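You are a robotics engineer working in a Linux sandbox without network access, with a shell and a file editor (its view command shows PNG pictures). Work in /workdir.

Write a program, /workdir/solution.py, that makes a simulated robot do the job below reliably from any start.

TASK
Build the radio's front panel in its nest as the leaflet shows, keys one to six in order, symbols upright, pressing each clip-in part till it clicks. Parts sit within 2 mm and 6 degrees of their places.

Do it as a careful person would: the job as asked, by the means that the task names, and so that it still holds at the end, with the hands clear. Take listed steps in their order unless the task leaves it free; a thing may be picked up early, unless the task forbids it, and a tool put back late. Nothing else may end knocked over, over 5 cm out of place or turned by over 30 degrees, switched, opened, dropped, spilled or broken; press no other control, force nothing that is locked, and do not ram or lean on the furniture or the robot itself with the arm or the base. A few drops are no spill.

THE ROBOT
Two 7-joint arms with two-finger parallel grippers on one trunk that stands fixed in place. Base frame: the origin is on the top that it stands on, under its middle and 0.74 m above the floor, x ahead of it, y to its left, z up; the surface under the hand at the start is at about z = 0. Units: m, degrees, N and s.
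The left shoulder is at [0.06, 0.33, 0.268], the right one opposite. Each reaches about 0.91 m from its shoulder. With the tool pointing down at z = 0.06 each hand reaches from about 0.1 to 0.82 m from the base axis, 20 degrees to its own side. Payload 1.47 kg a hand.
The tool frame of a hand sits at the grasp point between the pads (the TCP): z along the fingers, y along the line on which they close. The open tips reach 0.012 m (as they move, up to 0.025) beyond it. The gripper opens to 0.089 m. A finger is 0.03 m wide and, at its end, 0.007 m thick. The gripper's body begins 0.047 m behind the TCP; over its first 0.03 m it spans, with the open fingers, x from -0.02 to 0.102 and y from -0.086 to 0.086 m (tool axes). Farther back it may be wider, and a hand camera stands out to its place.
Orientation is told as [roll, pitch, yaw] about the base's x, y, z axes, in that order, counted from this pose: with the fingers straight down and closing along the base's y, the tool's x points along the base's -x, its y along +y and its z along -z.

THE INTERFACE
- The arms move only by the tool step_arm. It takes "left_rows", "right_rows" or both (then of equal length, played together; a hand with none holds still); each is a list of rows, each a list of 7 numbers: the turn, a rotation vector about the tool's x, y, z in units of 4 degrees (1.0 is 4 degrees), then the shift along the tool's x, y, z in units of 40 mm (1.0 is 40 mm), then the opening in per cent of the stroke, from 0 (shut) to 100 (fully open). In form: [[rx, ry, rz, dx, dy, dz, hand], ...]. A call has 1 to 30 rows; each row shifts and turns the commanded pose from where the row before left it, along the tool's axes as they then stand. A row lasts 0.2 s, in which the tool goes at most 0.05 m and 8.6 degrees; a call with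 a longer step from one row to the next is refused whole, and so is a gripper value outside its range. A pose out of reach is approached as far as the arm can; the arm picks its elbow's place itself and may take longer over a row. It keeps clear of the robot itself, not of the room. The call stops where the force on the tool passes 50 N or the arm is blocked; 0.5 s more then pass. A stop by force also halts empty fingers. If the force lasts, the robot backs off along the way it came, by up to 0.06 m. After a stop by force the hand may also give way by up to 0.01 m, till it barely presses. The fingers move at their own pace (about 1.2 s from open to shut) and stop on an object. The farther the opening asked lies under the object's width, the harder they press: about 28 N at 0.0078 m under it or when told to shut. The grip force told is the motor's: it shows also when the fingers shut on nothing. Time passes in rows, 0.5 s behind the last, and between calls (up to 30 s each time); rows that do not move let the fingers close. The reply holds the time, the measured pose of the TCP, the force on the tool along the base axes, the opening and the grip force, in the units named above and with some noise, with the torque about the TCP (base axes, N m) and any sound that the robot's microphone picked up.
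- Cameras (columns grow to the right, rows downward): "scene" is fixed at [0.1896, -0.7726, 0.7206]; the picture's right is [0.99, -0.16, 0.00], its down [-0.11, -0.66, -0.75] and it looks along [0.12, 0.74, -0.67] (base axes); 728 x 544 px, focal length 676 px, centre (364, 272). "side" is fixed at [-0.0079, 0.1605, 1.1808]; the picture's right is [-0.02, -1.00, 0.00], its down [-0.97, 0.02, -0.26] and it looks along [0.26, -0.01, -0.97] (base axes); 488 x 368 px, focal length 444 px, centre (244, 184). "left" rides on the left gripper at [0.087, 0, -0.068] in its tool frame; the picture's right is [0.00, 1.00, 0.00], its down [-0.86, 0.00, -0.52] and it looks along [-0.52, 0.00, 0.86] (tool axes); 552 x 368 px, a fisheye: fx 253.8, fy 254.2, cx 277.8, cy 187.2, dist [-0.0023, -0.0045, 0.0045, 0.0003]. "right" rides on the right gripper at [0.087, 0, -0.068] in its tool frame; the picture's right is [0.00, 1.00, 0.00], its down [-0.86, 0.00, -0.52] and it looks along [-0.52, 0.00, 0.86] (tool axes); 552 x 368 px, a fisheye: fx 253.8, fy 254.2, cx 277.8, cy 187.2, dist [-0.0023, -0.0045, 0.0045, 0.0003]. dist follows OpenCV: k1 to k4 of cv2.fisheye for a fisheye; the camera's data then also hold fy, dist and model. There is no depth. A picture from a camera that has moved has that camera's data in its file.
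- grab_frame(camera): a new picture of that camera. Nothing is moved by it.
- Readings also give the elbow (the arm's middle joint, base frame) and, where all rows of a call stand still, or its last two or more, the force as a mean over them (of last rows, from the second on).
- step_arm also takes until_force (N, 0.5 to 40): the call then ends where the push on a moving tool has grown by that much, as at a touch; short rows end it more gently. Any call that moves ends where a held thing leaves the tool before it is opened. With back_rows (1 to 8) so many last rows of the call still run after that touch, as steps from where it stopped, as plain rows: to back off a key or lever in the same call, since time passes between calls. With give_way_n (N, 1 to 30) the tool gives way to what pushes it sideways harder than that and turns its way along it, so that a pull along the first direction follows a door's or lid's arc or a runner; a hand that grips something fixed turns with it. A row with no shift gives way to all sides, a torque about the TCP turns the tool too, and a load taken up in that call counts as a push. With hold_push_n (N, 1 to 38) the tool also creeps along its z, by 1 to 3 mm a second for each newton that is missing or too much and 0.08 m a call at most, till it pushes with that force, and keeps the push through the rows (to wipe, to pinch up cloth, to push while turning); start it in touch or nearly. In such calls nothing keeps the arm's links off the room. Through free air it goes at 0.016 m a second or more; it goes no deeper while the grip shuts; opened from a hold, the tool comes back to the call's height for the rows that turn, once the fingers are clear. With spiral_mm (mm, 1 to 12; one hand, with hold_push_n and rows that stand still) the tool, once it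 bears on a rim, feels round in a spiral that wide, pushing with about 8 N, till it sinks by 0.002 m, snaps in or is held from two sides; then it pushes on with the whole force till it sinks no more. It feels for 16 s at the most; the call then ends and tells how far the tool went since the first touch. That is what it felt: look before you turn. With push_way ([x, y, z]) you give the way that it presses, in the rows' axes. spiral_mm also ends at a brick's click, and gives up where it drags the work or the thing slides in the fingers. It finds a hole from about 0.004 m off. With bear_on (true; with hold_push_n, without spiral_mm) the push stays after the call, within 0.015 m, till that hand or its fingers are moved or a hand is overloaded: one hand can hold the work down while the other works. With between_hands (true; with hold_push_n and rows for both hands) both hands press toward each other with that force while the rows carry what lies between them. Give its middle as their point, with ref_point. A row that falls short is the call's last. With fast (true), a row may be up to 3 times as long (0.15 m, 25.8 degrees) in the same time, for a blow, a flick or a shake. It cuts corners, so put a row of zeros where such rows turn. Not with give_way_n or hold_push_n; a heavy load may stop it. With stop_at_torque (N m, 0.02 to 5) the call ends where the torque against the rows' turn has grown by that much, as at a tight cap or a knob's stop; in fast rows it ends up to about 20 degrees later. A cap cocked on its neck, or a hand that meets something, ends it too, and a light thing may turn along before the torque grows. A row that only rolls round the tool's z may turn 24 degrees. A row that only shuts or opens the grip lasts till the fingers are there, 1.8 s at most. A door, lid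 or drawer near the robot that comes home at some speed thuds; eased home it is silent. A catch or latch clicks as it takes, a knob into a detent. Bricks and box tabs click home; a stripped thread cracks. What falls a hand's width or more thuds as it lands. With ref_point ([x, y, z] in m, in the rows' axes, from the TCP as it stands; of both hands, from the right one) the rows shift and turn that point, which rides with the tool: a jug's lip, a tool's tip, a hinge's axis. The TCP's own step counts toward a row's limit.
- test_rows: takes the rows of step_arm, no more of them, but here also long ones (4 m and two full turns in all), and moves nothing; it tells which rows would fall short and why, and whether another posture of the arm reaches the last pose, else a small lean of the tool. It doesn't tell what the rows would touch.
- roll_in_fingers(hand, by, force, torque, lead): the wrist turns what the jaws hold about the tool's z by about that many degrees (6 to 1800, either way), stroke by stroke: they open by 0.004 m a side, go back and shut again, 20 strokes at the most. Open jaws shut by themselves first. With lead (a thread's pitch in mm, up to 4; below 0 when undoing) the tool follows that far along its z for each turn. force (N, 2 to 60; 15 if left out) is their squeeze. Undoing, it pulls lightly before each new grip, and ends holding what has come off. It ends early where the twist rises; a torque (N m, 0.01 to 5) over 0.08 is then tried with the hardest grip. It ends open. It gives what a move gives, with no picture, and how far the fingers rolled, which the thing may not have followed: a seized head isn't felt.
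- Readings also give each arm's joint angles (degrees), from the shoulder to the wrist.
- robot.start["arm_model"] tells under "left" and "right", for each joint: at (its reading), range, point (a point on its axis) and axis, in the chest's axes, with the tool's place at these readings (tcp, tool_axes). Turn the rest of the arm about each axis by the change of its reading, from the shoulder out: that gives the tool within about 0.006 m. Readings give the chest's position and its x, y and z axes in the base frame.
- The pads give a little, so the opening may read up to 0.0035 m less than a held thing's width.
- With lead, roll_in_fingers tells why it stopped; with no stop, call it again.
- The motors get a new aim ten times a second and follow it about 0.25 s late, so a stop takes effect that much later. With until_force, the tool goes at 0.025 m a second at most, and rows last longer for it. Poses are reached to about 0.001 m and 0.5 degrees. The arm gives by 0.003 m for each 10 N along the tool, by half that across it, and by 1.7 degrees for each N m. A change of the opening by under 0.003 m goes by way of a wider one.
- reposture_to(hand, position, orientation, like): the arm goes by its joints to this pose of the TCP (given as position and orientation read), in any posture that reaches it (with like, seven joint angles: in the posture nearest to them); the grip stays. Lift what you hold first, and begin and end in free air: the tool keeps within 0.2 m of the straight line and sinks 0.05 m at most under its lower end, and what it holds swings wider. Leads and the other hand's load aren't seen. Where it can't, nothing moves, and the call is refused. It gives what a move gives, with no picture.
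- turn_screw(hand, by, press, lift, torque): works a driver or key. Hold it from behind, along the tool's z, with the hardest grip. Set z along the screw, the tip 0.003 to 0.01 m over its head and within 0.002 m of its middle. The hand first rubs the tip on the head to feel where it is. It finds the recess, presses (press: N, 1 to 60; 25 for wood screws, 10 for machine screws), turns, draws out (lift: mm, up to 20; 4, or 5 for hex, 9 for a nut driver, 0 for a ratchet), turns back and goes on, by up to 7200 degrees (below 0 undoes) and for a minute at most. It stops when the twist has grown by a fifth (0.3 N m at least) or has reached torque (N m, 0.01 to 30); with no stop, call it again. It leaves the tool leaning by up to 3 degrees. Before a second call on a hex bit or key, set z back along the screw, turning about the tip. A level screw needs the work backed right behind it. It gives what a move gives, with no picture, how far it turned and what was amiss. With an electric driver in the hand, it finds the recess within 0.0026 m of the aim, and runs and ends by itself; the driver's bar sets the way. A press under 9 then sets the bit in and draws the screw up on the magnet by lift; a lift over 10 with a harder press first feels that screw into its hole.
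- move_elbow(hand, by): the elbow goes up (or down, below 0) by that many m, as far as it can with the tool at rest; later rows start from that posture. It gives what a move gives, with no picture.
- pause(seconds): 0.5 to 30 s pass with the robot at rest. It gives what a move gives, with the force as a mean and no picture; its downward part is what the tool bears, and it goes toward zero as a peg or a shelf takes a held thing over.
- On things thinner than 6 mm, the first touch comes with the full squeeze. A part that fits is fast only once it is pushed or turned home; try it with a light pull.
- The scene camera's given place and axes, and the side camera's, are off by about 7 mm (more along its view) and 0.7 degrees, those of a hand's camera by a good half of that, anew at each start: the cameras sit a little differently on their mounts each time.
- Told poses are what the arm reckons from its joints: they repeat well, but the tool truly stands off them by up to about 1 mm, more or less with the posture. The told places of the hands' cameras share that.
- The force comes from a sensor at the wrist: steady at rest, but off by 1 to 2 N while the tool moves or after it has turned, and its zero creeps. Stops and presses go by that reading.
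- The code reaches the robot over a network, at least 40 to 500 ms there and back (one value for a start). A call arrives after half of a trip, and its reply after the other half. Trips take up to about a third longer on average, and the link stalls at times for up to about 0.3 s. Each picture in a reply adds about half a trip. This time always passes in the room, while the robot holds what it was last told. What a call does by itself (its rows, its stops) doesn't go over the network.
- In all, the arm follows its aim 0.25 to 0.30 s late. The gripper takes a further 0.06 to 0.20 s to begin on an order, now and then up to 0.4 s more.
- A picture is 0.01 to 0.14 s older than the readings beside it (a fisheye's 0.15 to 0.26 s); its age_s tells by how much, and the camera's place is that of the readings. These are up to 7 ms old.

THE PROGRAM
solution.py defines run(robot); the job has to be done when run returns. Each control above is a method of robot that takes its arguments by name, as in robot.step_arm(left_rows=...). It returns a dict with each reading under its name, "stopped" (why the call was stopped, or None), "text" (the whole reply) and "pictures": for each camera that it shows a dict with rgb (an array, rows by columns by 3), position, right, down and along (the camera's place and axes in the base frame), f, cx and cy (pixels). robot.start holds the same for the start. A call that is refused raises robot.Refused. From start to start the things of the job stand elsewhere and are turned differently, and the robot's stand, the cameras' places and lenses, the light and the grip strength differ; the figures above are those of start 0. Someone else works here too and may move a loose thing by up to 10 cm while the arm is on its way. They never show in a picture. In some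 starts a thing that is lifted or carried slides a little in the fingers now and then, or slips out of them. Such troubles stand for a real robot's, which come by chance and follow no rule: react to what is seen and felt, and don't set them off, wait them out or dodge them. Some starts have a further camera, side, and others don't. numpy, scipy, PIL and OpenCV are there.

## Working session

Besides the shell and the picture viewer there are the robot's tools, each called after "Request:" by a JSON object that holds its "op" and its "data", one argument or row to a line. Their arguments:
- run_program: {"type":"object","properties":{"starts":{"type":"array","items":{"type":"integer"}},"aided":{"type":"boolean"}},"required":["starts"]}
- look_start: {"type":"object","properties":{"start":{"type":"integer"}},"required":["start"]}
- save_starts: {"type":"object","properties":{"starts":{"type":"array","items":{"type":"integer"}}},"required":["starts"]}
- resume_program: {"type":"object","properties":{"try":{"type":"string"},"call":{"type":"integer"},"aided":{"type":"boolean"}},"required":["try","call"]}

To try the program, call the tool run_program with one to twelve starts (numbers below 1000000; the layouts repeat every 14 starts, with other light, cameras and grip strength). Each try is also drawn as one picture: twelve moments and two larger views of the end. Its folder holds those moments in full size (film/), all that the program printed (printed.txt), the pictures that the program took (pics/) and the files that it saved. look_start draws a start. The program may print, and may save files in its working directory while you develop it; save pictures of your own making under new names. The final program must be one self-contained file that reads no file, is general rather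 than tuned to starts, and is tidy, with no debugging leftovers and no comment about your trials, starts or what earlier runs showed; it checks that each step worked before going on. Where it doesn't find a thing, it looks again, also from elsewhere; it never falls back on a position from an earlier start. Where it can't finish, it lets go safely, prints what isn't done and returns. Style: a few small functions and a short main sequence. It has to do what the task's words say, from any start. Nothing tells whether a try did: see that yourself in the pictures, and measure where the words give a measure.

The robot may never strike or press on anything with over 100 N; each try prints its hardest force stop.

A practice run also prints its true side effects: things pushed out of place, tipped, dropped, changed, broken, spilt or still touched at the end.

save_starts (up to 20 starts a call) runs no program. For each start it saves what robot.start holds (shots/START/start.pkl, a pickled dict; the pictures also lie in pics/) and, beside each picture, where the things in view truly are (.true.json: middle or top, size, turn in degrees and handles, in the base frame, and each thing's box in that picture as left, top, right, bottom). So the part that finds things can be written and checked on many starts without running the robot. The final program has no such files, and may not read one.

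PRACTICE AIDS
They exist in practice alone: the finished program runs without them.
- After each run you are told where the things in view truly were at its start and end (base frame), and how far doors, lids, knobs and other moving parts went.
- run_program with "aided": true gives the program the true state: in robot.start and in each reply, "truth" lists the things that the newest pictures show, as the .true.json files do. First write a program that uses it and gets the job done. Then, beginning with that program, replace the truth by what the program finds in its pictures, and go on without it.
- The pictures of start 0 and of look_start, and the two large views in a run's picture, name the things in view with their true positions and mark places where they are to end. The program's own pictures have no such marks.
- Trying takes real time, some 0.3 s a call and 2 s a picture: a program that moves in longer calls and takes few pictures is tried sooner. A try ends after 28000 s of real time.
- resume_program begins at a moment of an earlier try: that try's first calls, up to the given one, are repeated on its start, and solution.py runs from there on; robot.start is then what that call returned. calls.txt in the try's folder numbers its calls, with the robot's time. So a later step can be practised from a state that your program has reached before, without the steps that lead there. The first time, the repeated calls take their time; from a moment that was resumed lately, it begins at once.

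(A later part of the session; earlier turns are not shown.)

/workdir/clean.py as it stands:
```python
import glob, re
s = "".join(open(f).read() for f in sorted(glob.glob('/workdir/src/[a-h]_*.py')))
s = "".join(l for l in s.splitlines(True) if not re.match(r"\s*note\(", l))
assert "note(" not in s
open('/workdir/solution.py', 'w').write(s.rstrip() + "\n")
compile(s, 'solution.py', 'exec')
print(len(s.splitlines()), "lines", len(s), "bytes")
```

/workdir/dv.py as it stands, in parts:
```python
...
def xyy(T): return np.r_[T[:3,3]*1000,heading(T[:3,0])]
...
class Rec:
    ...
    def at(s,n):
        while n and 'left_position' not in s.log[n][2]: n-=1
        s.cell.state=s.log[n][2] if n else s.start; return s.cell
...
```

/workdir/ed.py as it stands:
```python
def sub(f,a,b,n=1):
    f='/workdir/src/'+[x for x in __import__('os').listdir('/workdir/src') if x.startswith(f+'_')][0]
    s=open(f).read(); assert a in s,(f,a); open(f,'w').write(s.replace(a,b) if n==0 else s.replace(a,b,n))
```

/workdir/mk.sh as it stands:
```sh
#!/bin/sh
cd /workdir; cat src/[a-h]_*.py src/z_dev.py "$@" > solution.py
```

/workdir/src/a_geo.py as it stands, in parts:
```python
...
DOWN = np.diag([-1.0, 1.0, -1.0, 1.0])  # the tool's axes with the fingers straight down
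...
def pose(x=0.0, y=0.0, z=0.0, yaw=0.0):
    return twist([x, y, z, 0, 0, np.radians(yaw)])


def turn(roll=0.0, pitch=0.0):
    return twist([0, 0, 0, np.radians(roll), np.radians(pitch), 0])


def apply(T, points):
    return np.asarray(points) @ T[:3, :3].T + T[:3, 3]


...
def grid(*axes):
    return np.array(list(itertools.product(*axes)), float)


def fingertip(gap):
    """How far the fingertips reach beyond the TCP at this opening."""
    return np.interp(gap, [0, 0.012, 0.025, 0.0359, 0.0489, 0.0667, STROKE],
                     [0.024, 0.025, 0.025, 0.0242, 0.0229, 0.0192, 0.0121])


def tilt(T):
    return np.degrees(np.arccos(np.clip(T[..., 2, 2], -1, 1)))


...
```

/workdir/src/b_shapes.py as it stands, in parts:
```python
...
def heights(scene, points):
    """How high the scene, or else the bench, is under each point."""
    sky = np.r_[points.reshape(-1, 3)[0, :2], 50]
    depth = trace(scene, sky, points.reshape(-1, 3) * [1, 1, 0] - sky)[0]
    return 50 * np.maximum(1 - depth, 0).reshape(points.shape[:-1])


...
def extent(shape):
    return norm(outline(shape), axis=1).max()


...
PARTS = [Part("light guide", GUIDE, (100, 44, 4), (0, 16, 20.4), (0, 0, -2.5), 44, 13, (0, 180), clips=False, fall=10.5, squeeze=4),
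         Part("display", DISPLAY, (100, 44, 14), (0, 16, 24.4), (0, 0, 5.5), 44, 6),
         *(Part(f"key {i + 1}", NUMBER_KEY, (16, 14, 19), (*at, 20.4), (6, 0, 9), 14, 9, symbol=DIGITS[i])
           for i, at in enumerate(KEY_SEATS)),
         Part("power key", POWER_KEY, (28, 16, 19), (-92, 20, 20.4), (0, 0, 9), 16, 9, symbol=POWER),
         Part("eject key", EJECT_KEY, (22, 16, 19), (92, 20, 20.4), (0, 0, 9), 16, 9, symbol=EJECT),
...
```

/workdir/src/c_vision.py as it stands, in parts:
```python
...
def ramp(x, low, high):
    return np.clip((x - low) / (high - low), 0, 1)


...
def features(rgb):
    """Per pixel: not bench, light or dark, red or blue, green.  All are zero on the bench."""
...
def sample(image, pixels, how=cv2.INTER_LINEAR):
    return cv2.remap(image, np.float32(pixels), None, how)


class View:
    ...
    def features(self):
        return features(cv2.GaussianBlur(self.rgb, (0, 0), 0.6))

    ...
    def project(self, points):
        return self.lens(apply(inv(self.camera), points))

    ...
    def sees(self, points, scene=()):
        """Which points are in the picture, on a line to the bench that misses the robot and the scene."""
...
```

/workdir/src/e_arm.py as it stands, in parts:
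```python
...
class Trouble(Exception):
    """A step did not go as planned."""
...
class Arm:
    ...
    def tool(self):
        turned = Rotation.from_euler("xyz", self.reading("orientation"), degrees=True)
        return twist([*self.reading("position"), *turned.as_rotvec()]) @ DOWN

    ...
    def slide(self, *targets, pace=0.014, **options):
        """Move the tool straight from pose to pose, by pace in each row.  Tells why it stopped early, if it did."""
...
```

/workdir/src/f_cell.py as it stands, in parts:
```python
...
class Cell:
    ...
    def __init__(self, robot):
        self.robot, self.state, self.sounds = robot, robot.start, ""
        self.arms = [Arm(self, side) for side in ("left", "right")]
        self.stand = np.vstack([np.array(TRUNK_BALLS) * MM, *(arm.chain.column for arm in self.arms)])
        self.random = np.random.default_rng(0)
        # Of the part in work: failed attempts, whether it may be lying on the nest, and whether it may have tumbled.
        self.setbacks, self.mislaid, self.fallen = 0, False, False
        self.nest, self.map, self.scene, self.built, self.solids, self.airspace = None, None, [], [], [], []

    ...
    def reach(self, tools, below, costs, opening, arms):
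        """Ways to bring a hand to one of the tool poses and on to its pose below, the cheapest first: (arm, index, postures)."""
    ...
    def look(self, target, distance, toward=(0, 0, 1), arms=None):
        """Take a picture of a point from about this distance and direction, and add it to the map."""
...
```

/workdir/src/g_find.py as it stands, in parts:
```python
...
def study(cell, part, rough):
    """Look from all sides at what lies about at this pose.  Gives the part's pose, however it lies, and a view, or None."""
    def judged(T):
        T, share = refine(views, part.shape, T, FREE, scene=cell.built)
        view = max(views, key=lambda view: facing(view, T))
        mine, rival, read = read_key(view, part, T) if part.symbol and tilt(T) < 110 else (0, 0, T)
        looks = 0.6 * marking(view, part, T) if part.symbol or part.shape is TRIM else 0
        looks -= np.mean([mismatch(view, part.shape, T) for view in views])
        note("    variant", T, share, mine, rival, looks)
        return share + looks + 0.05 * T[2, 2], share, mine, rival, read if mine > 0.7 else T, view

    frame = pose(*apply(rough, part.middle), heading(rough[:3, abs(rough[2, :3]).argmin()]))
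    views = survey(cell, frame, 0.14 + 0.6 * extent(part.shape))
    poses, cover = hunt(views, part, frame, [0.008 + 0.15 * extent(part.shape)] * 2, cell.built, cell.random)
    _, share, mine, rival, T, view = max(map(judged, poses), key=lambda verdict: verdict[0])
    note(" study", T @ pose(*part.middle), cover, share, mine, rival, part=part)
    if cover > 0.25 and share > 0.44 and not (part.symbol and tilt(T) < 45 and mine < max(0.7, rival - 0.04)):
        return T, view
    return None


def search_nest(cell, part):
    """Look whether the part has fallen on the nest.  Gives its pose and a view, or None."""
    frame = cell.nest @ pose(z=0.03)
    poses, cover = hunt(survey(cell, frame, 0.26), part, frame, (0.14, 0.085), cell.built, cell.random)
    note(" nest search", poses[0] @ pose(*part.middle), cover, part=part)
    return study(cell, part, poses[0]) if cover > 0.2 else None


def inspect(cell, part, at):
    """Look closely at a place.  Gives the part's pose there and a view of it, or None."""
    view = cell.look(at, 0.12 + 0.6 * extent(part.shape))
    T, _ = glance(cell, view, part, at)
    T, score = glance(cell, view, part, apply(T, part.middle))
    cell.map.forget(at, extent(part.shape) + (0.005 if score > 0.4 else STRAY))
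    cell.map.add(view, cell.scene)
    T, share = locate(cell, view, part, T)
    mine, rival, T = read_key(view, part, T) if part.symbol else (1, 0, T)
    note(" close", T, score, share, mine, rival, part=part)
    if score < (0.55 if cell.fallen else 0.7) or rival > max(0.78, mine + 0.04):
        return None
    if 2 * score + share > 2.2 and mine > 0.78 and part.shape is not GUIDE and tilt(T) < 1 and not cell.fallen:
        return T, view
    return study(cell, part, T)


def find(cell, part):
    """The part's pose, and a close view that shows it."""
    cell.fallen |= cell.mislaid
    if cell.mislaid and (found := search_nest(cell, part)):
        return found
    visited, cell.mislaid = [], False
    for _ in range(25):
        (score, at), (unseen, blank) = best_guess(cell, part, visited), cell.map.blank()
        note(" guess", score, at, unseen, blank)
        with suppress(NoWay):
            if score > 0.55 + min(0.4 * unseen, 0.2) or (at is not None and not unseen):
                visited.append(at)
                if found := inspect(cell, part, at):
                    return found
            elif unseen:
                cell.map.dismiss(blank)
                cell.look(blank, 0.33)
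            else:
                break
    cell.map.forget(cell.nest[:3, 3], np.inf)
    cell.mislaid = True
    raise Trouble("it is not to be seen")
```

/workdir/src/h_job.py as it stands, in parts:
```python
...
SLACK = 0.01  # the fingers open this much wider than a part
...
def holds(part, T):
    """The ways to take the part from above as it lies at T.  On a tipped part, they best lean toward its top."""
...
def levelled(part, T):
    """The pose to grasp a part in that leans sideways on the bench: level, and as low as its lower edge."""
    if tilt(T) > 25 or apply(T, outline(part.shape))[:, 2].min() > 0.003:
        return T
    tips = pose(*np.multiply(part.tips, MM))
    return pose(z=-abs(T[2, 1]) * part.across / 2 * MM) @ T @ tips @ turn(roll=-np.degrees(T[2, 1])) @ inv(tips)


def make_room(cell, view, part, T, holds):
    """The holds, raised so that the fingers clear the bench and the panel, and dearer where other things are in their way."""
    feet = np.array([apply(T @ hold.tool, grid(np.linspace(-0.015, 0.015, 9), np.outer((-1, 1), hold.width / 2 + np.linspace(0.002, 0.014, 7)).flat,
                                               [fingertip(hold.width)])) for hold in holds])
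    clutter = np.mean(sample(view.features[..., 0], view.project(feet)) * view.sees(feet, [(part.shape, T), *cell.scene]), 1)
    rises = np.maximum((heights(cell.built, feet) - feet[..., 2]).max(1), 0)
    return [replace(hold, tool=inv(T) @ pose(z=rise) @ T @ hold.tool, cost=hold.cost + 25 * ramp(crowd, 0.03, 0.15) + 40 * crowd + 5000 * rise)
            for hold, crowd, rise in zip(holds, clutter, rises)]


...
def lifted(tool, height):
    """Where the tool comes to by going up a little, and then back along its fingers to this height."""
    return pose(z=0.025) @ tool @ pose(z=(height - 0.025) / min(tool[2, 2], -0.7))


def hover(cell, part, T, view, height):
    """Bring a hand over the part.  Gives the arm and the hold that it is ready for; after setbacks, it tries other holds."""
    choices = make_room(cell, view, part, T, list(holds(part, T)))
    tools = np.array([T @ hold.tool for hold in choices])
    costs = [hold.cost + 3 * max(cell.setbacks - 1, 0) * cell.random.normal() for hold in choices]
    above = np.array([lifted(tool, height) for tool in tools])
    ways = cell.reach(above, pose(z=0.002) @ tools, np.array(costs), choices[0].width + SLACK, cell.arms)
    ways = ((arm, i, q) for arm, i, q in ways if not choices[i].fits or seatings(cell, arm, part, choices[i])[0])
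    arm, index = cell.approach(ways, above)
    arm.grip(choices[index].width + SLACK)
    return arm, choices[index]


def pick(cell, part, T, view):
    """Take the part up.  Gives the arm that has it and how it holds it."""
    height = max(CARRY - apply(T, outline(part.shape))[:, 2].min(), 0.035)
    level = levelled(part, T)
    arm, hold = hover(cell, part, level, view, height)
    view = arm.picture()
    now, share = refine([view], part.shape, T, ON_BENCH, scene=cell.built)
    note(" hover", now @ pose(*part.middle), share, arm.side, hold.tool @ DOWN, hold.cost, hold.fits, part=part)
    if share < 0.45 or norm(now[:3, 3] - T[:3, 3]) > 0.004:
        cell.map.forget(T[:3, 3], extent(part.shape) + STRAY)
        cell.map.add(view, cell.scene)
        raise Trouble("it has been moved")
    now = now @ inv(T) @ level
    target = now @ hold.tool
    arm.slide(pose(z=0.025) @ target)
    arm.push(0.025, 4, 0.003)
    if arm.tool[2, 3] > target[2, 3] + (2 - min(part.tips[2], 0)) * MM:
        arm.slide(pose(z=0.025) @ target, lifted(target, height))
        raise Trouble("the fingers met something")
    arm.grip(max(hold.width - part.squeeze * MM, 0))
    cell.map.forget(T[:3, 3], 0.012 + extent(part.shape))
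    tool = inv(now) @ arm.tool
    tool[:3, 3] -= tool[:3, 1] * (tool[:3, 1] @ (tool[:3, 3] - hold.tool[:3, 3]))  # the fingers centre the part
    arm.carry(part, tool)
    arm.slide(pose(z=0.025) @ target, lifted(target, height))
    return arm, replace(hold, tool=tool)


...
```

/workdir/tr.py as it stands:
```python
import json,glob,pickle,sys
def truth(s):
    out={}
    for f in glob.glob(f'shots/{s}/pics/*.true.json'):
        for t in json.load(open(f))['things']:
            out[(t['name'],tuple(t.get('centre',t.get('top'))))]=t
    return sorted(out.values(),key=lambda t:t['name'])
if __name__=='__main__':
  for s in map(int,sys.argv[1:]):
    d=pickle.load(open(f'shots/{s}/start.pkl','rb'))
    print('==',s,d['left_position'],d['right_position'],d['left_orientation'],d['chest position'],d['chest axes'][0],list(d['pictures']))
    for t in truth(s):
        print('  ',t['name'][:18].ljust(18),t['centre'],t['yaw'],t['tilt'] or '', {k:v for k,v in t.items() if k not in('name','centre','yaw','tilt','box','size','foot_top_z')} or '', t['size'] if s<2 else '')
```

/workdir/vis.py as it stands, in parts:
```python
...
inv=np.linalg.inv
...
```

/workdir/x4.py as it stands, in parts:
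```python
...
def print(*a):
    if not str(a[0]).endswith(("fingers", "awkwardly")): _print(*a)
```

```bash
cd /workdir && python3 - <<'E'
from ed import sub
sub('g', '''Gives the part's pose, however it lies, and a view, or None."""
    def judged''', '''Gives the part's pose, however it lies, or None."""
    def judged''')
sub('g', "read if mine > 0.7 else T, view\n", "read if mine > 0.7 else T\n")
sub('g', "_, share, mine, rival, T, view = max(", "_, share, mine, rival, T = max(")
sub('g', '''rival - 0.04)):
        return T, view
    return None''', '''rival - 0.04)):
        return T
    return None''')
sub('g', '''Gives its pose and a view, or None."""
    frame''', '''Gives its pose, or None."""
    frame''')
sub('g', '''Gives the part's pose there and a view of it, or None."""
    view = cell.look(at, 0.12 + 0.6 * extent(part.shape))
''', '''Gives the part's pose there, or None."""
''')
sub('g', '''def inspect(cell, part, at):
    """Look closely at a place.''', '''def close_view(cell, part, at):
    return cell.look(at, 0.12 + 0.6 * extent(part.shape))


def inspect(cell, part, view, at):
    """Examine a place in a close view.''')
sub('g', '''not cell.fallen:
        return T, view
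''', '''not cell.fallen:
        return T
''')
sub('g', '''    if cell.mislaid and (found := search_nest(cell, part)):
        return found
''', '''    if cell.mislaid and (T := search_nest(cell, part)) is not None:
        return T, close_view(cell, part, apply(T, part.middle))
''')
sub('g', '''                if found := inspect(cell, part, at):
                    return found
''', '''                view = close_view(cell, part, at)
                if (T := inspect(cell, part, view, at)) is not None:
                    return T, view
''')
sub('h', '''def make_room(cell, view, part, T, holds):
    """The holds, raised so that the fingers clear the bench and the panel, and dearer where other things are in their way."""
    feet = np.array([apply(T @ hold.tool, grid(np.linspace(-0.015, 0.015, 9), np.outer((-1, 1), hold.width / 2 + np.linspace(0.002, 0.014, 7)).flat,
                                               [fingertip(hold.width)])) for hold in holds])
    clutter = np.mean(sample(view.features[..., 0], view.project(feet)) * view.sees(feet, [(part.shape, T), *cell.scene]), 1)
    rises = np.maximum((heights(cell.built, feet) - feet[..., 2]).max(1), 0)
    return [replace(hold, tool=inv(T) @ pose(z=rise) @ T @ hold.tool, cost=hold.cost + 25 * ramp(crowd, 0.03, 0.15) + 40 * crowd + 5000 * rise)
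            for hold, crowd, rise in zip(holds, clutter, rises)]
''', '''def footprint(width):
    """Points under the fingertips, in the tool frame, as they come down on either side of a part."""
    beside = width / 2 + np.linspace(0.002, 0.014, 7)
    return grid(np.linspace(-0.015, 0.015, 9), np.r_[-beside, beside], [fingertip(width)])


def roomy_holds(cell, view, part, T):
    """The holds, raised so that the fingers clear the bench and the panel, and dearer where other things are in their way."""
    level = levelled(part, T)
    choices = list(holds(part, level))
    feet = np.array([apply(level @ hold.tool, footprint(hold.width)) for hold in choices])
    clutter = np.mean(sample(view.features[..., 0], view.project(feet)) * view.sees(feet, [(part.shape, T), *cell.scene]), 1)
    rises = np.maximum((heights(cell.built, feet) - feet[..., 2]).max(1), 0)
    extras = 25 * ramp(clutter, 0.03, 0.15) + 40 * clutter + 5000 * rises
    return [replace(hold, tool=inv(level) @ pose(z=rise) @ level @ hold.tool, cost=hold.cost + extra)
            for hold, rise, extra in zip(choices, rises, extras)]
''')
sub('h', '''    choices = make_room(cell, view, part, T, list(holds(part, T)))
    tools = np.array([T @ hold.tool for hold in choices])
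    costs = [hold.cost + 3 * max(cell.setbacks - 1, 0) * cell.random.normal() for hold in choices]
    above = np.array([lifted(tool, height) for tool in tools])
    ways = cell.reach(above, pose(z=0.002) @ tools, np.array(costs), choices[0].width + SLACK, cell.arms)
''', '''    choices = roomy_holds(cell, view, part, T)
    tools = levelled(part, T) @ [hold.tool for hold in choices]
    costs = cell.random.normal([hold.cost for hold in choices], 3 * max(cell.setbacks - 1, 0))
    for bump in cell.bumps:
        costs += 15 * (norm((tools - bump)[:, :3, 3], axis=1) < 0.02) * (abs(tools[:, :3, 1] @ bump[:3, 1]) > 0.9)
    above = np.array([lifted(tool, height) for tool in tools])
    ways = cell.reach(above, pose(z=0.002) @ tools, costs, choices[0].width + SLACK, cell.arms)
''')
sub('h', '''    level = levelled(part, T)
    arm, hold = hover(cell, part, level, view, height)
''', '''    arm, hold = hover(cell, part, T, view, height)
''')
sub('h', "now = now @ inv(T) @ level\n", "now = now @ inv(T) @ levelled(part, T)\n")
sub('h', '''        arm.slide(pose(z=0.025) @ target, lifted(target, height))
        raise Trouble("the fingers met''', '''        cell.bumps.append(target)
        arm.slide(pose(z=0.025) @ target, lifted(target, height))
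        raise Trouble("the fingers met''')
sub('f', '''        self.nest, self.map, self.scene''', '''        self.bumps = []  # grasps on the way to which the fingers met something
        self.nest, self.map, self.scene''')
E
cat > t21.py <<'E'
from dv import *
R=Rec('025_start188'); v=R.view(73); c=R.at(73); part=PARTS[0]
T=pose(.6089,-.2998,.0064,159.2)@turn(roll=13.5)@pose(*-part.middle)
for h in sorted(roomy_holds(c,v,part,T),key=lambda h:h.cost)[:14]: print(xyy(h.tool@DOWN), round(tilt(h.tool@DOWN)), round(h.cost,1))
E
python3 t21.py; cat src/c_*.py src/d_*.py
```

```text
[30.    0.01 24.08  0.  ] 0 19.3
[ 30.     0.01  24.08 180.  ] 0 19.3
[-30.     0.01  24.08   0.  ] 0 19.4
[-30.     0.01  24.08 180.  ] 0 19.4
[-0.    0.01 24.08  0.  ] 0 47.9
[ -0.     0.01  24.08 180.  ] 0 47.9
[36.04  0.01 27.17  0.  ] 15 56.5
[ 36.04   0.01  27.17 180.  ] 15 56.5
[-36.04   0.01  27.17   0.  ] 15 56.5
[-36.04   0.01  27.17 180.  ] 15 56.5
[23.96  0.01 27.17  0.  ] 15 56.5
[ 23.96   0.01  27.17 180.  ] 15 56.5
[ 6.04  0.01 27.17  0.  ] 15 59.9
[  6.04   0.01  27.17 180.  ] 15 59.9
# ---------------------------------------------------------------- pictures

CAMERA = np.array([[0, -0.8557, -0.5175, 0.0865], [1, 0, 0, 0], [0, -0.5175, 0.8557, -0.068], [0, 0, 0, 1]])
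MARGIN = 0.012  # of bare bench that is expected around a thing


def ramp(x, low, high):
    return np.clip((x - low) / (high - low), 0, 1)


def tints(rgb):
    """How much lighter, bluer and greener than the bench a colour is."""
    r, g, b = np.moveaxis(np.log((np.maximum(rgb, 0) + 12) / (BENCH + 12)), -1, 0)
    return (r + g + b) / 3, b - r, g - (r + b) / 2


def features(rgb):
    """Per pixel: not bench, light or dark, red or blue, green.  All are zero on the bench."""
    light, blue, green = tints(rgb)
    unlike = ramp(norm([blue, 2 * green, 0.6 * (light - np.clip(light, -0.35, 0))], axis=0), 0.17, 0.37)
    kinds = [np.ones_like(light), 0.9 * ramp(light, -0.6, 0.1) - 0.45,
             ramp(-blue, 0.8, 1.3) - ramp(blue - 2 * green, 0, 0.3), ramp(green, 0.1, 0.3)]
    return np.float32(np.stack(kinds, -1) * unlike[..., None])


def balanced(rgb):
    """The picture with its colour cast and shading taken out, so that the bench has its own colour."""
    soft = cv2.GaussianBlur(rgb, (0, 0), 1.5)
    colour = BENCH
    for blue_limit, green_limit in ((0.3, 0.12), (0.2, 0.07)):
        light, blue, green = tints(soft * BENCH / colour)
        bench = (abs(blue) < blue_limit) & (abs(green) < green_limit) & (light > -0.6)
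        if bench.any():
            colour = np.median(soft[bench], 0)
    sums = np.dstack([soft * bench[..., None], bench])
    sums = cv2.blur(cv2.blur(sums, (55, 55)), (55, 55))
    return rgb * BENCH * (sums[..., 3:] + 0.03) / (sums[..., :3] + 0.03 * colour)


def sample(image, pixels, how=cv2.INTER_LINEAR):
    return cv2.remap(image, np.float32(pixels), None, how)


class View:
    """A picture from a hand's camera, and where it was taken."""

    def __init__(self, picture, tool, mount, gap, body):
        self.raw = picture["rgb"]
        self.focal = np.array([picture["f"], picture["fy"]])
        self.centre = np.array([picture["cx"], picture["cy"]]) - 0.4
        self.bend = np.r_[picture["dist"][::-1], 1]
        self.tool, self.mount, self.body = tool, mount, body
        self.hand = [(finger_shape(gap), tool)]

    @property
    @functools.lru_cache(maxsize=14)
    def rgb(self):
        return balanced(np.float32(self.raw))

    @property
    @functools.lru_cache(maxsize=14)
    def features(self):
        return features(cv2.GaussianBlur(self.rgb, (0, 0), 0.6))

    @property
    def camera(self):
        return self.tool @ self.mount

    @property
    def eye(self):
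        return self.camera[:3, 3]

    def lens(self, points):
        """Pixels of points given in the camera's frame."""
        radius = norm(points[..., :2], axis=-1, keepdims=True) + 1e-12
        angle = np.arctan2(radius, points[..., 2:])
        return self.centre + self.focal * points[..., :2] / radius * angle * np.polyval(self.bend, angle ** 2)

    def project(self, points):
        return self.lens(apply(inv(self.camera), points))

    def rays(self, pixels):
        """Directions of pixels in the camera's frame."""
        flat = (pixels - self.centre) / self.focal
        angle = radius = norm(flat, axis=-1, keepdims=True) + 1e-12
        for _ in range(4):
            angle = radius / np.polyval(self.bend, angle ** 2)
        return np.concatenate([flat / radius * np.sin(angle), np.cos(angle)], -1)

    def inside(self, pixels):
        size = np.array(self.rgb.shape[1::-1])
        return ((pixels > 4) & (pixels < size - 5)).all(-1) & (norm(pixels - self.centre, axis=-1) < 0.475 * size[0])

    def sees(self, points, scene=()):
        """Which points are in the picture, on a line to the bench that misses the robot and the scene."""
        seen = self.inside(self.project(points))
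        rays = points[seen] - self.eye
        rays *= -self.eye[2] / rays[:, 2:]
        free, lengths = trace([*self.hand, *scene], self.eye, rays)[0] > 1, np.sum(rays ** 2, 1)
        for centre, radius in zip(self.body[:, :3] - self.eye, self.body[:, 3]):
            nearest = np.clip(rays @ centre / lengths, 0, 1)
            free &= nearest * (nearest * lengths - 2 * rays @ centre) + centre @ centre > radius ** 2
        seen[seen] = free
        return seen

    def edges(self, shape, T, reach, scene=()):
        """Where the edges of a shape, at T in the camera's frame, are found within reach pixels."""
        points, ways = np.vstack([prism.edges for prism in shape]).swapaxes(0, 1)
        shown = self.inside(self.lens(apply(T, points)))
        points, ways = points[shown], ways[shown]
        pixels = self.lens(apply(T, points))
        across = (self.lens(apply(T, points + 1e-5 * ways)) - pixels)[:, ::-1] * [-1, 1]
        across /= norm(across, axis=1, keepdims=True) + 1e-12
        beside = pixels[:, None] + np.c_[[-1.5, -0.03, 0.03, 1.5]] * across[:, None]
        rays = self.rays(beside.reshape(-1, 2)) @ self.camera[:3, :3].T
        depth, colour = trace([(shape, self.camera @ T), *self.hand, *scene], self.eye, rays)
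        jumps = np.diff(colour.reshape(-1, 4, 3), axis=1)
        sizes = norm(jumps, axis=2)
        plain = (sizes[:, 1] > 25) & (sizes[:, 0] + sizes[:, 2] < 1)
        plain &= depth.reshape(-1, 4)[:, 1:3].min(1) > norm(apply(T, points), axis=1) - 0.5 * MM
        points, pixels, across = points[plain], pixels[plain], across[plain]
        offset, strength = self.steepest(pixels, across, jumps[plain, 1] / sizes[plain, 1:2], reach)
        return points, pixels + offset[:, None] * across, across, ramp(strength, 3, 20)

    def steepest(self, pixels, across, contrast, reach):
        """Where, on a short line through each pixel, the colour changes fastest in the expected way."""
        if not len(pixels):
            return np.zeros(0), np.zeros(0)
        steps = np.arange(-reach - 0.5, reach + 0.51, 0.25)
        colours = sample(self.rgb, pixels[:, None] + steps[:, None] * across[:, None], cv2.INTER_CUBIC)
        profile = np.einsum("nsc,nc->ns", colours, contrast)
        slope = profile[:, 4:] - profile[:, :-4]
        best = slope[:, 1:-1].argmax(1) + 1
        before, peak, after = (slope[np.arange(len(best)), best + k] for k in (-1, 0, 1))
        offset = steps[best + 2] + 0.125 * np.clip((before - after) / (before - 2 * peak + after - 1e-6), -1, 1)
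        bleed = 0.25 * np.sign(contrast.sum(1))  # light bleeds into the darker side
        return offset + bleed, np.where(peak >= np.maximum(before, after), peak, 0)


def fit_edges(views, shape, place, spread, reaches, scene=(), start=0):
    """The numbers x, each about as large as its spread, that lay the shape's edges on those seen.

    place(x) gives the shape's pose in each view's camera frame.  The share of edges found is returned too.
    """
    def misfit(x):
        return np.concatenate([np.sum((view.lens(apply(T, points)) - pixels) * across, 1)
                               for view, T, (points, pixels, across, _) in zip(views, place(x * spread), found)])

    x, unit = start / (spread + 1e-12), np.eye(len(spread))
    for reach in reaches:
        found = [view.edges(shape, T, reach, scene) for view, T in zip(views, place(x * spread))]
        strength = np.concatenate([edges[3] for edges in found])
        before = error = misfit(x)
        J = np.transpose([misfit(x + 1e-3 * e) - before for e in unit]) / 1e-3
        for power in (1, 1, 2, 2, 2, 2):
            weight = 4 * strength / (1 + (4 * error / reach) ** 2) ** power
            step = -np.linalg.solve(J.T @ (J * weight[:, None]) + unit, J.T @ (weight * before) + x)
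            error = before + J @ step
        x = x + step
    return x * spread, np.sum((abs(error) < 0.8) & (strength > 0)) / (len(error) + 3)


def refine(views, shape, T, spread, reaches=(5, 5, 4, 3, 2, 1.5), scene=()):
    """The pose near T whose edges fit the views.  spread: mm and degrees along and about the base's axes."""
    def moved(x):
        return pose(*T[:3, 3]) @ twist(x) @ pose(*-T[:3, 3]) @ T

    x, share = fit_edges(views, shape, lambda x: [inv(view.camera) @ moved(x) for view in views],
                         np.r_[np.multiply(spread[:3], MM), np.radians(spread[3:])], reaches, scene)
    return moved(x), share


def patch(frame, half, cell):
    """A square of points in the frame's x-y plane, as rows (y) by columns (x)."""
    steps = cell * np.arange(-round(half / cell), round(half / cell) + 1)
    return apply(frame, np.stack(np.meshgrid(steps, steps, [0]), -1)[:, :, 0])


def likeness(seen, known, shape, T, points, eye):
    """How well, from 0 to 1, each window of the seen features looks like the shape as it shows on the points from eye."""
    drawn = features(trace([(shape, T)], eye, (points - eye).reshape(-1, 3))[1].reshape(points.shape))
    margin = np.ones([2 * round(MARGIN / norm(points[0, 1] - points[0, 0])) + 1] * 2)
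    counts = cv2.dilate(np.float32(drawn[..., 0] > 0), margin) * ~np.isnan(drawn[..., 0])
    drawn, seen = np.nan_to_num(drawn), seen * known[..., None]
    power = np.sum(drawn ** 2, -1)
    both = cv2.matchTemplate(np.dstack([np.sum(seen ** 2, -1), known]), np.dstack([counts, 0.8 * power]), cv2.TM_CCORR)
    return 2 * cv2.matchTemplate(seen, drawn, cv2.TM_CCORR) / (both + 0.2 * power.sum())


def match(view, shape, poses, middle, radius, cell, scene=()):
    """The best fit, within radius of middle, of the shape in any of the poses (given about x = y = 0)."""
    places, window = patch(pose(*middle), radius, cell), patch(pose(*middle), 1.1 * extent(shape) + MARGIN, cell)
    points = patch(pose(*middle), cell * (len(places) // 2 + len(window) // 2), cell)
    seen, known = sample(view.features, view.project(points)), view.sees(points, scene)
    scores = np.array([likeness(seen, known, shape, pose(*middle[:2]) @ T, window, view.eye) for T in poses])
    best, row, column = np.unravel_index(scores.argmax(), scores.shape)
    return pose(*places[row, column, :2]) @ poses[best], scores.max()


def evidence(view, shape, points, scene):
    """From -1 to 1, how much better the shape's colours explain what is seen on the points than the scene does."""
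    seen = sample(view.features, view.project(points))
    drawn = features(trace(scene, view.eye, (points - view.eye).reshape(-1, 3))[1].reshape(points.shape))
    unlike = np.min([norm(seen - features(np.float32(prism.top)), axis=-1) for prism in shape], 0)
    return np.float32(np.nan_to_num(ramp(norm(seen - drawn, axis=-1), 0.2, 0.8) - ramp(unlike, 0.3, 0.9)) * view.sees(points))


def facing(view, T):
    return (view.eye - T[:3, 3]) @ T[:3, 2] / norm(view.eye - T[:3, 3])


def mismatch(view, shape, T):
    """How far the colours seen on the shape are from its own."""
    points = apply(T, outline(shape)[::3] * [[[0.3]], [[0.6]], [[0.9]]])
    depth, colour = trace([(shape, T)], view.eye, (points - view.eye).reshape(-1, 3))
    errors = norm(sample(view.features, view.project(points)).reshape(-1, 4) - features(colour), axis=1)
    return np.mean(np.nan_to_num(errors, nan=0.3) * (depth < np.inf) * view.sees(points).ravel())


def marking(view, part, T):
    """How clearly, from 0 to 1, the view shows print on the part's top.  Half, if it can't show the top."""
    top = apply(T, grid(*(np.linspace(-0.3, 0.3, 15) * side for side in part.size[:2]), part.size[2:]) * MM)
    if facing(view, T) < 0.15:
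        return 0.5
    return ramp(np.ptp(np.percentile(tints(sample(view.rgb, view.project(top[None])))[0], (5, 95))), 0.3, 0.8)


def hunt(views, part, frame, spans, scene, random):
    """Rough poses, within spans of the frame's origin, that lay the part on what the views show of its colours.

    Random poses are bred for this; the best is given with its like-shaped turns, and how well it does from -1 to 1.
    """
    def lookup(image, points):
        return sample(image, points[..., :2] / cell + len(image) // 2)

    def cover(points):
        shown = np.array([lookup(image, eye + (points - eye) * eye[2] / (eye[2] - points[..., 2:])) for image, eye in zip(images, eyes)])
        return shown[..., :solid].mean((0, 2)) - np.maximum(shown[..., solid:].min(0), 0).mean(1)

    cell = np.clip((max(spans) + extent(part.shape)) / 100, 0.0007, 0.002)
    plane = patch(frame, max(spans) + extent(part.shape) + 0.02, cell)
    ground = np.float32(heights(scene, plane) - frame[2, 3])
    images = [evidence(view, part.shape, plane, scene) for view in views]
    eyes = apply(inv(frame), [view.eye for view in views])
    spots = grid(*(np.linspace(-0.46, 0.46, 6 + side // 12) * side for side in part.size[:2]), [0]) * MM
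    spots[:, 2] = heights([(part.shape, np.eye(4))], spots)
    spots = np.vstack([spots[spots[:, 2] > 0] * (1, 1, level) for level in (0.05, 0.95)]) - part.middle
    around = np.delete(grid(*[(-1, 0, 1)] * 3), 13, 0) * (np.array(part.size) / 2 + 3) * MM
    solid, spots = len(spots), np.vstack([spots, around])
    # The genes: x, y, height over the ground, yaw, pitch, roll, face.
    low, high = np.array([*np.negative(spans), 0, -360, -45, -45, 0]), np.array([*spans, 0.02, 360, 45, 45, 5.99])
    genes = random.uniform(low, high, (4000, 7)) * [1, 1, 0.5, 0.5, 0.2, 0.2, 1]
    for spread in np.geomspace(1, 0.08, 14):
        turns = Rotation.from_euler("ZYX", genes[:, 3:6], degrees=True).as_matrix() @ FACES[np.int32(genes[:, 6]), :3, :3]
        places = genes[:, None, :3] * [1, 1, 0]
        points = spots @ turns.swapaxes(1, 2)
        places[:, 0, 2] = (lookup(ground, points + places) - points[..., 2])[:, :solid].max(1) + genes[:, 2]
        scores = cover(points + places) - 3 * genes[:, 2] - 0.002 * norm(genes[:, 4:6], axis=1)
        best, genes = scores.argmax(), genes[np.argsort(-scores)[:50]]
        steps = random.normal(size=(500, 7)) * [0.008, 0.008, 0.005, 20, 12, 12, 0] * spread
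        genes = np.vstack([genes, np.clip(np.repeat(genes, 10, 0) + steps, low, high)])
    T = pose(*places[best, 0])
    T[:3, :3] = turns[best]
    variants = np.array([pose(yaw=yaw) @ face for yaw in (0, 90, 180, 270) for face in FACES])
    alike = abs(abs(variants[:, :3, :3] @ part.size) - part.size).max(1) < 7
    return frame @ T @ variants[alike] @ pose(*-part.middle), cover((points + places)[[best]])[0]


def read_symbol(view, T, parts):
    """Guesses, best first, of which key stands at T: how well its symbol fits, the key and its pose."""
    def detail(image):
        return image - cv2.GaussianBlur(image, (0, 0), 9)

    guesses = []
    for yaw in (0, 90, 180, 270):
        top = patch(T @ pose(z=0.019, yaw=yaw), 0.0075, 0.0001)
        seen = detail(cv2.GaussianBlur(sample(view.rgb, view.project(top), cv2.INTER_CUBIC).mean(-1), (0, 0), 2))
        for part in parts:
            drawn = np.zeros((151, 151), np.float32)
            cv2.polylines(drawn, [np.int32(np.reshape(stroke, (-1, 2)) + 75.5) for stroke in part.symbol], False, 1, 15)
            scores = cv2.matchTemplate(seen[10:-10, 10:-10], detail(cv2.GaussianBlur(drawn, (0, 0), 5))[28:-28, 28:-28], cv2.TM_CCOEFF_NORMED)
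            _, score, _, at = cv2.minMaxLoc(scores)
            guesses.append((score, part, T @ pose(yaw=yaw) @ pose(*np.subtract(at, 18) * 0.0001)))
    return sorted(guesses, key=lambda guess: -guess[0])


# ---------------------------------------------------------------- the robot's body

# Balls that cover the left arm in the SQUARE posture: link, place from the shoulder, radius.
SQUARE = np.array([0.0, 0, 0, 90, 0, 90, 0])
ARM_BALLS = np.array([
    (1, 0, -40, 0, 52), (1, 0, -75, 0, 55), (1, 0, -80, 60, 48), (1, 0, -70, 120, 50), (1, 0, -10, 125, 50),
    (1, 0, 0, 180, 48), (2, 0, 25, 215, 66), (2, 15, 75, 250, 46), (2, 52, 85, 293, 50), (3, 52, 30, 293, 48),
    (3, 60, -10, 300, 68), (3, 100, 0, 345, 48), (3, 150, 0, 370, 46), (4, 205, 0, 370, 44),
    (4, 255, 10, 370, 42), (4, 300, 45, 370, 34), (4, 345, 65, 370, 36), (4, 395, 55, 370, 45),
    (5, 395, 0, 370, 48), (5, 435, 0, 370, 48), (5, 471, 0, 365, 48), (5, 471, 0, 320, 42), (5, 471, 0, 280, 42)])
HAND_BALLS = [(0, 0, -120, 40), (0, 0, -90, 38), (0, 25, -70, 30), (0, -25, -70, 30), (-38, 0, -100, 27),
              (93, 0, -81, 22), (65, 0, -108, 14)]
TRUNK_BALLS = ([(0, 0, z, 52) for z in (5, 35)] + [(x, 0, 100, 36) for x in range(-85, 0, 27)]
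               + [(x, y, 92, 17) for x in (18, 38, 58) for y in (-12, 12)]
               + [(-8 - 7.2 * i, 0, 110 + 33 * i, 28) for i in range(20)])


def hand_balls(gap):
    """Balls that cover a hand, in the tool frame."""
    y, z = gap / 2 / MM, fingertip(gap) / MM
    finger = [(x, y + 3.5, z - 4, 4) for x in (-12, -6, 0, 6, 12)]
    finger += [(x, y + 7, z - up, 8) for x in (-9, 0, 9) for up in (20, 33)]
    finger += [(0, y + 20, z - 52, 20), (0, 0.8 * y + 30, z - 72, 22)]
    return np.vstack([HAND_BALLS, finger, np.multiply(finger, [1, -1, 1, 1])]) * MM


def ball_gaps(moving, fixed):
    """Each moving ball's least distance from the fixed ones."""
    fixed = fixed.reshape(-1, 4)
    gaps = (cdist(moving[..., :3].reshape(-1, 3), fixed[:, :3]) - fixed[:, 3]).min(1)
    return gaps.reshape(moving.shape[:-1]) - moving[..., 3]


class Chain:
    """The kinematics of one arm.  The methods take many postures (rows of joint angles) at once."""

    def __init__(self, start, side):
        model = start["arm_model"][side]
        chest, self.tool = pose(*start["chest position"]), pose(*model["tcp"])
        chest[:3, :3], self.tool[:3, :3] = np.transpose(start["chest axes"]), np.transpose(model["tool_axes"])
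        self.tool = chest @ self.tool
        self.at, self.range = np.array(model["at"]), np.array(model["range"])
        self.point = apply(chest, model["point"])
        self.axis = model["axis"] @ chest[:3, :3].T / norm(model["axis"], axis=1, keepdims=True)
        self.shoulder, self.outward = self.point[0], np.sign(self.point[0, 1])
        centres = self.shoulder + ARM_BALLS[:, 1:4] * [1, self.outward, 1] * MM
        self.centres = self.carry(inv(self.frames(SQUARE))[:, ARM_BALLS[:, 0]], centres)[0]
        x, y, top = self.shoulder
        plugs = [(x - behind, y, 0.045, 0.04) for behind in (0.06, 0.09)]
        self.column = np.array(plugs + [(x, y, z, 0.052 if z else 0.068) for z in np.linspace(0, top, 11)])

    @staticmethod
    def carry(frames, points):
        return (frames[..., :3, :3] @ points[..., None])[..., 0] + frames[..., :3, 3]

    def frames(self, q):
        """How each link has moved from the posture that the model was given in."""
        angles = np.radians(np.atleast_2d(q) - self.at)[..., None, None]
        K = np.cross(np.eye(3), self.axis[:, None])
        F = np.tile(np.eye(4), (len(angles), 7, 1, 1))
        F[..., :3, :3] += np.sin(angles) * K + (1 - np.cos(angles)) * (K @ K)
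        F[..., :3, 3] = self.point - self.carry(F, self.point)
        for i in range(1, 7):
            F[:, i] = F[:, i - 1] @ F[:, i]
        return F

    def poses(self, q):
        return self.frames(q)[:, 6] @ self.tool

    def balls(self, q, hand):
        """Balls (x, y, z, radius) that cover the arm, followed by those of the hand."""
        F = self.frames(q)
        centres = np.hstack([self.carry(F[:, ARM_BALLS[:, 0]], self.centres),
                             self.carry(F[:, 6:] @ self.tool, hand[:, :3])])
        return np.dstack([centres, np.tile(np.r_[ARM_BALLS[:, 4] * MM, hand[:, 3]], (len(F), 1))])

    def allows(self, q):
        return ((q > self.range[:, 0] + 5) & (q < self.range[:, 1] - 5)).all(1)

    def guess(self, targets, swivel=0):
        """Postures with the elbow up that face the targets, the upper arm turned by swivel."""
        facing, sign = heading(targets[:, :3, 3] - self.shoulder), np.sign(self.axis[0, 2])
        q = np.tile([0.0, 0, 0, 110, 0, 70, 0], (len(targets), 1))
        q[:, 0], q[:, 2] = sign * facing - swivel, swivel
        q[:, 6] = -sign * wrap(heading(targets[:, :3, 1]) + 90 - facing)
        return q

    def solve(self, targets, q):
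        """The postures near q that reach the targets, and which of them do so within the joints' ranges."""
        q = np.array(np.broadcast_to(q, (len(targets), 7)))
        todo = np.arange(len(q))
        for _ in range(30):
            F = self.frames(q[todo])
            now = F[:, 6] @ self.tool
            error = np.c_[targets[todo, :3, 3] - now[:, :3, 3], 0.2 * rotvec(targets[todo] @ inv(now))]
            axes = (F[..., :3, :3] @ self.axis[..., None])[..., 0]
            Jt = np.dstack([np.cross(axes, now[:, None, :3, 3] - self.carry(F, self.point)), 0.2 * axes])
            step = np.degrees(Jt @ np.linalg.solve(Jt.swapaxes(1, 2) @ Jt + 1e-4 * np.eye(6), error[..., None]))[..., 0]
            q[todo] += step * 25 / np.maximum(abs(step).max(1, keepdims=True), 25)
            todo = todo[norm(error, axis=1) > 3e-4]
            if not len(todo):
                break
        q = wrap(q - self.range.mean(1)) + self.range.mean(1)
        reached = self.allows(q)
        reached[todo] = False
        return q, reached
```

```bash
cd /workdir && ./mk.sh && (python3 mock.py 0 2>&1 | tail -4) && python3 clean.py
```

```text
The front panel is built.
dev: robot time 367.5 real 140 cpu 139 MB 369
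1469 lines 74434 bytes
```

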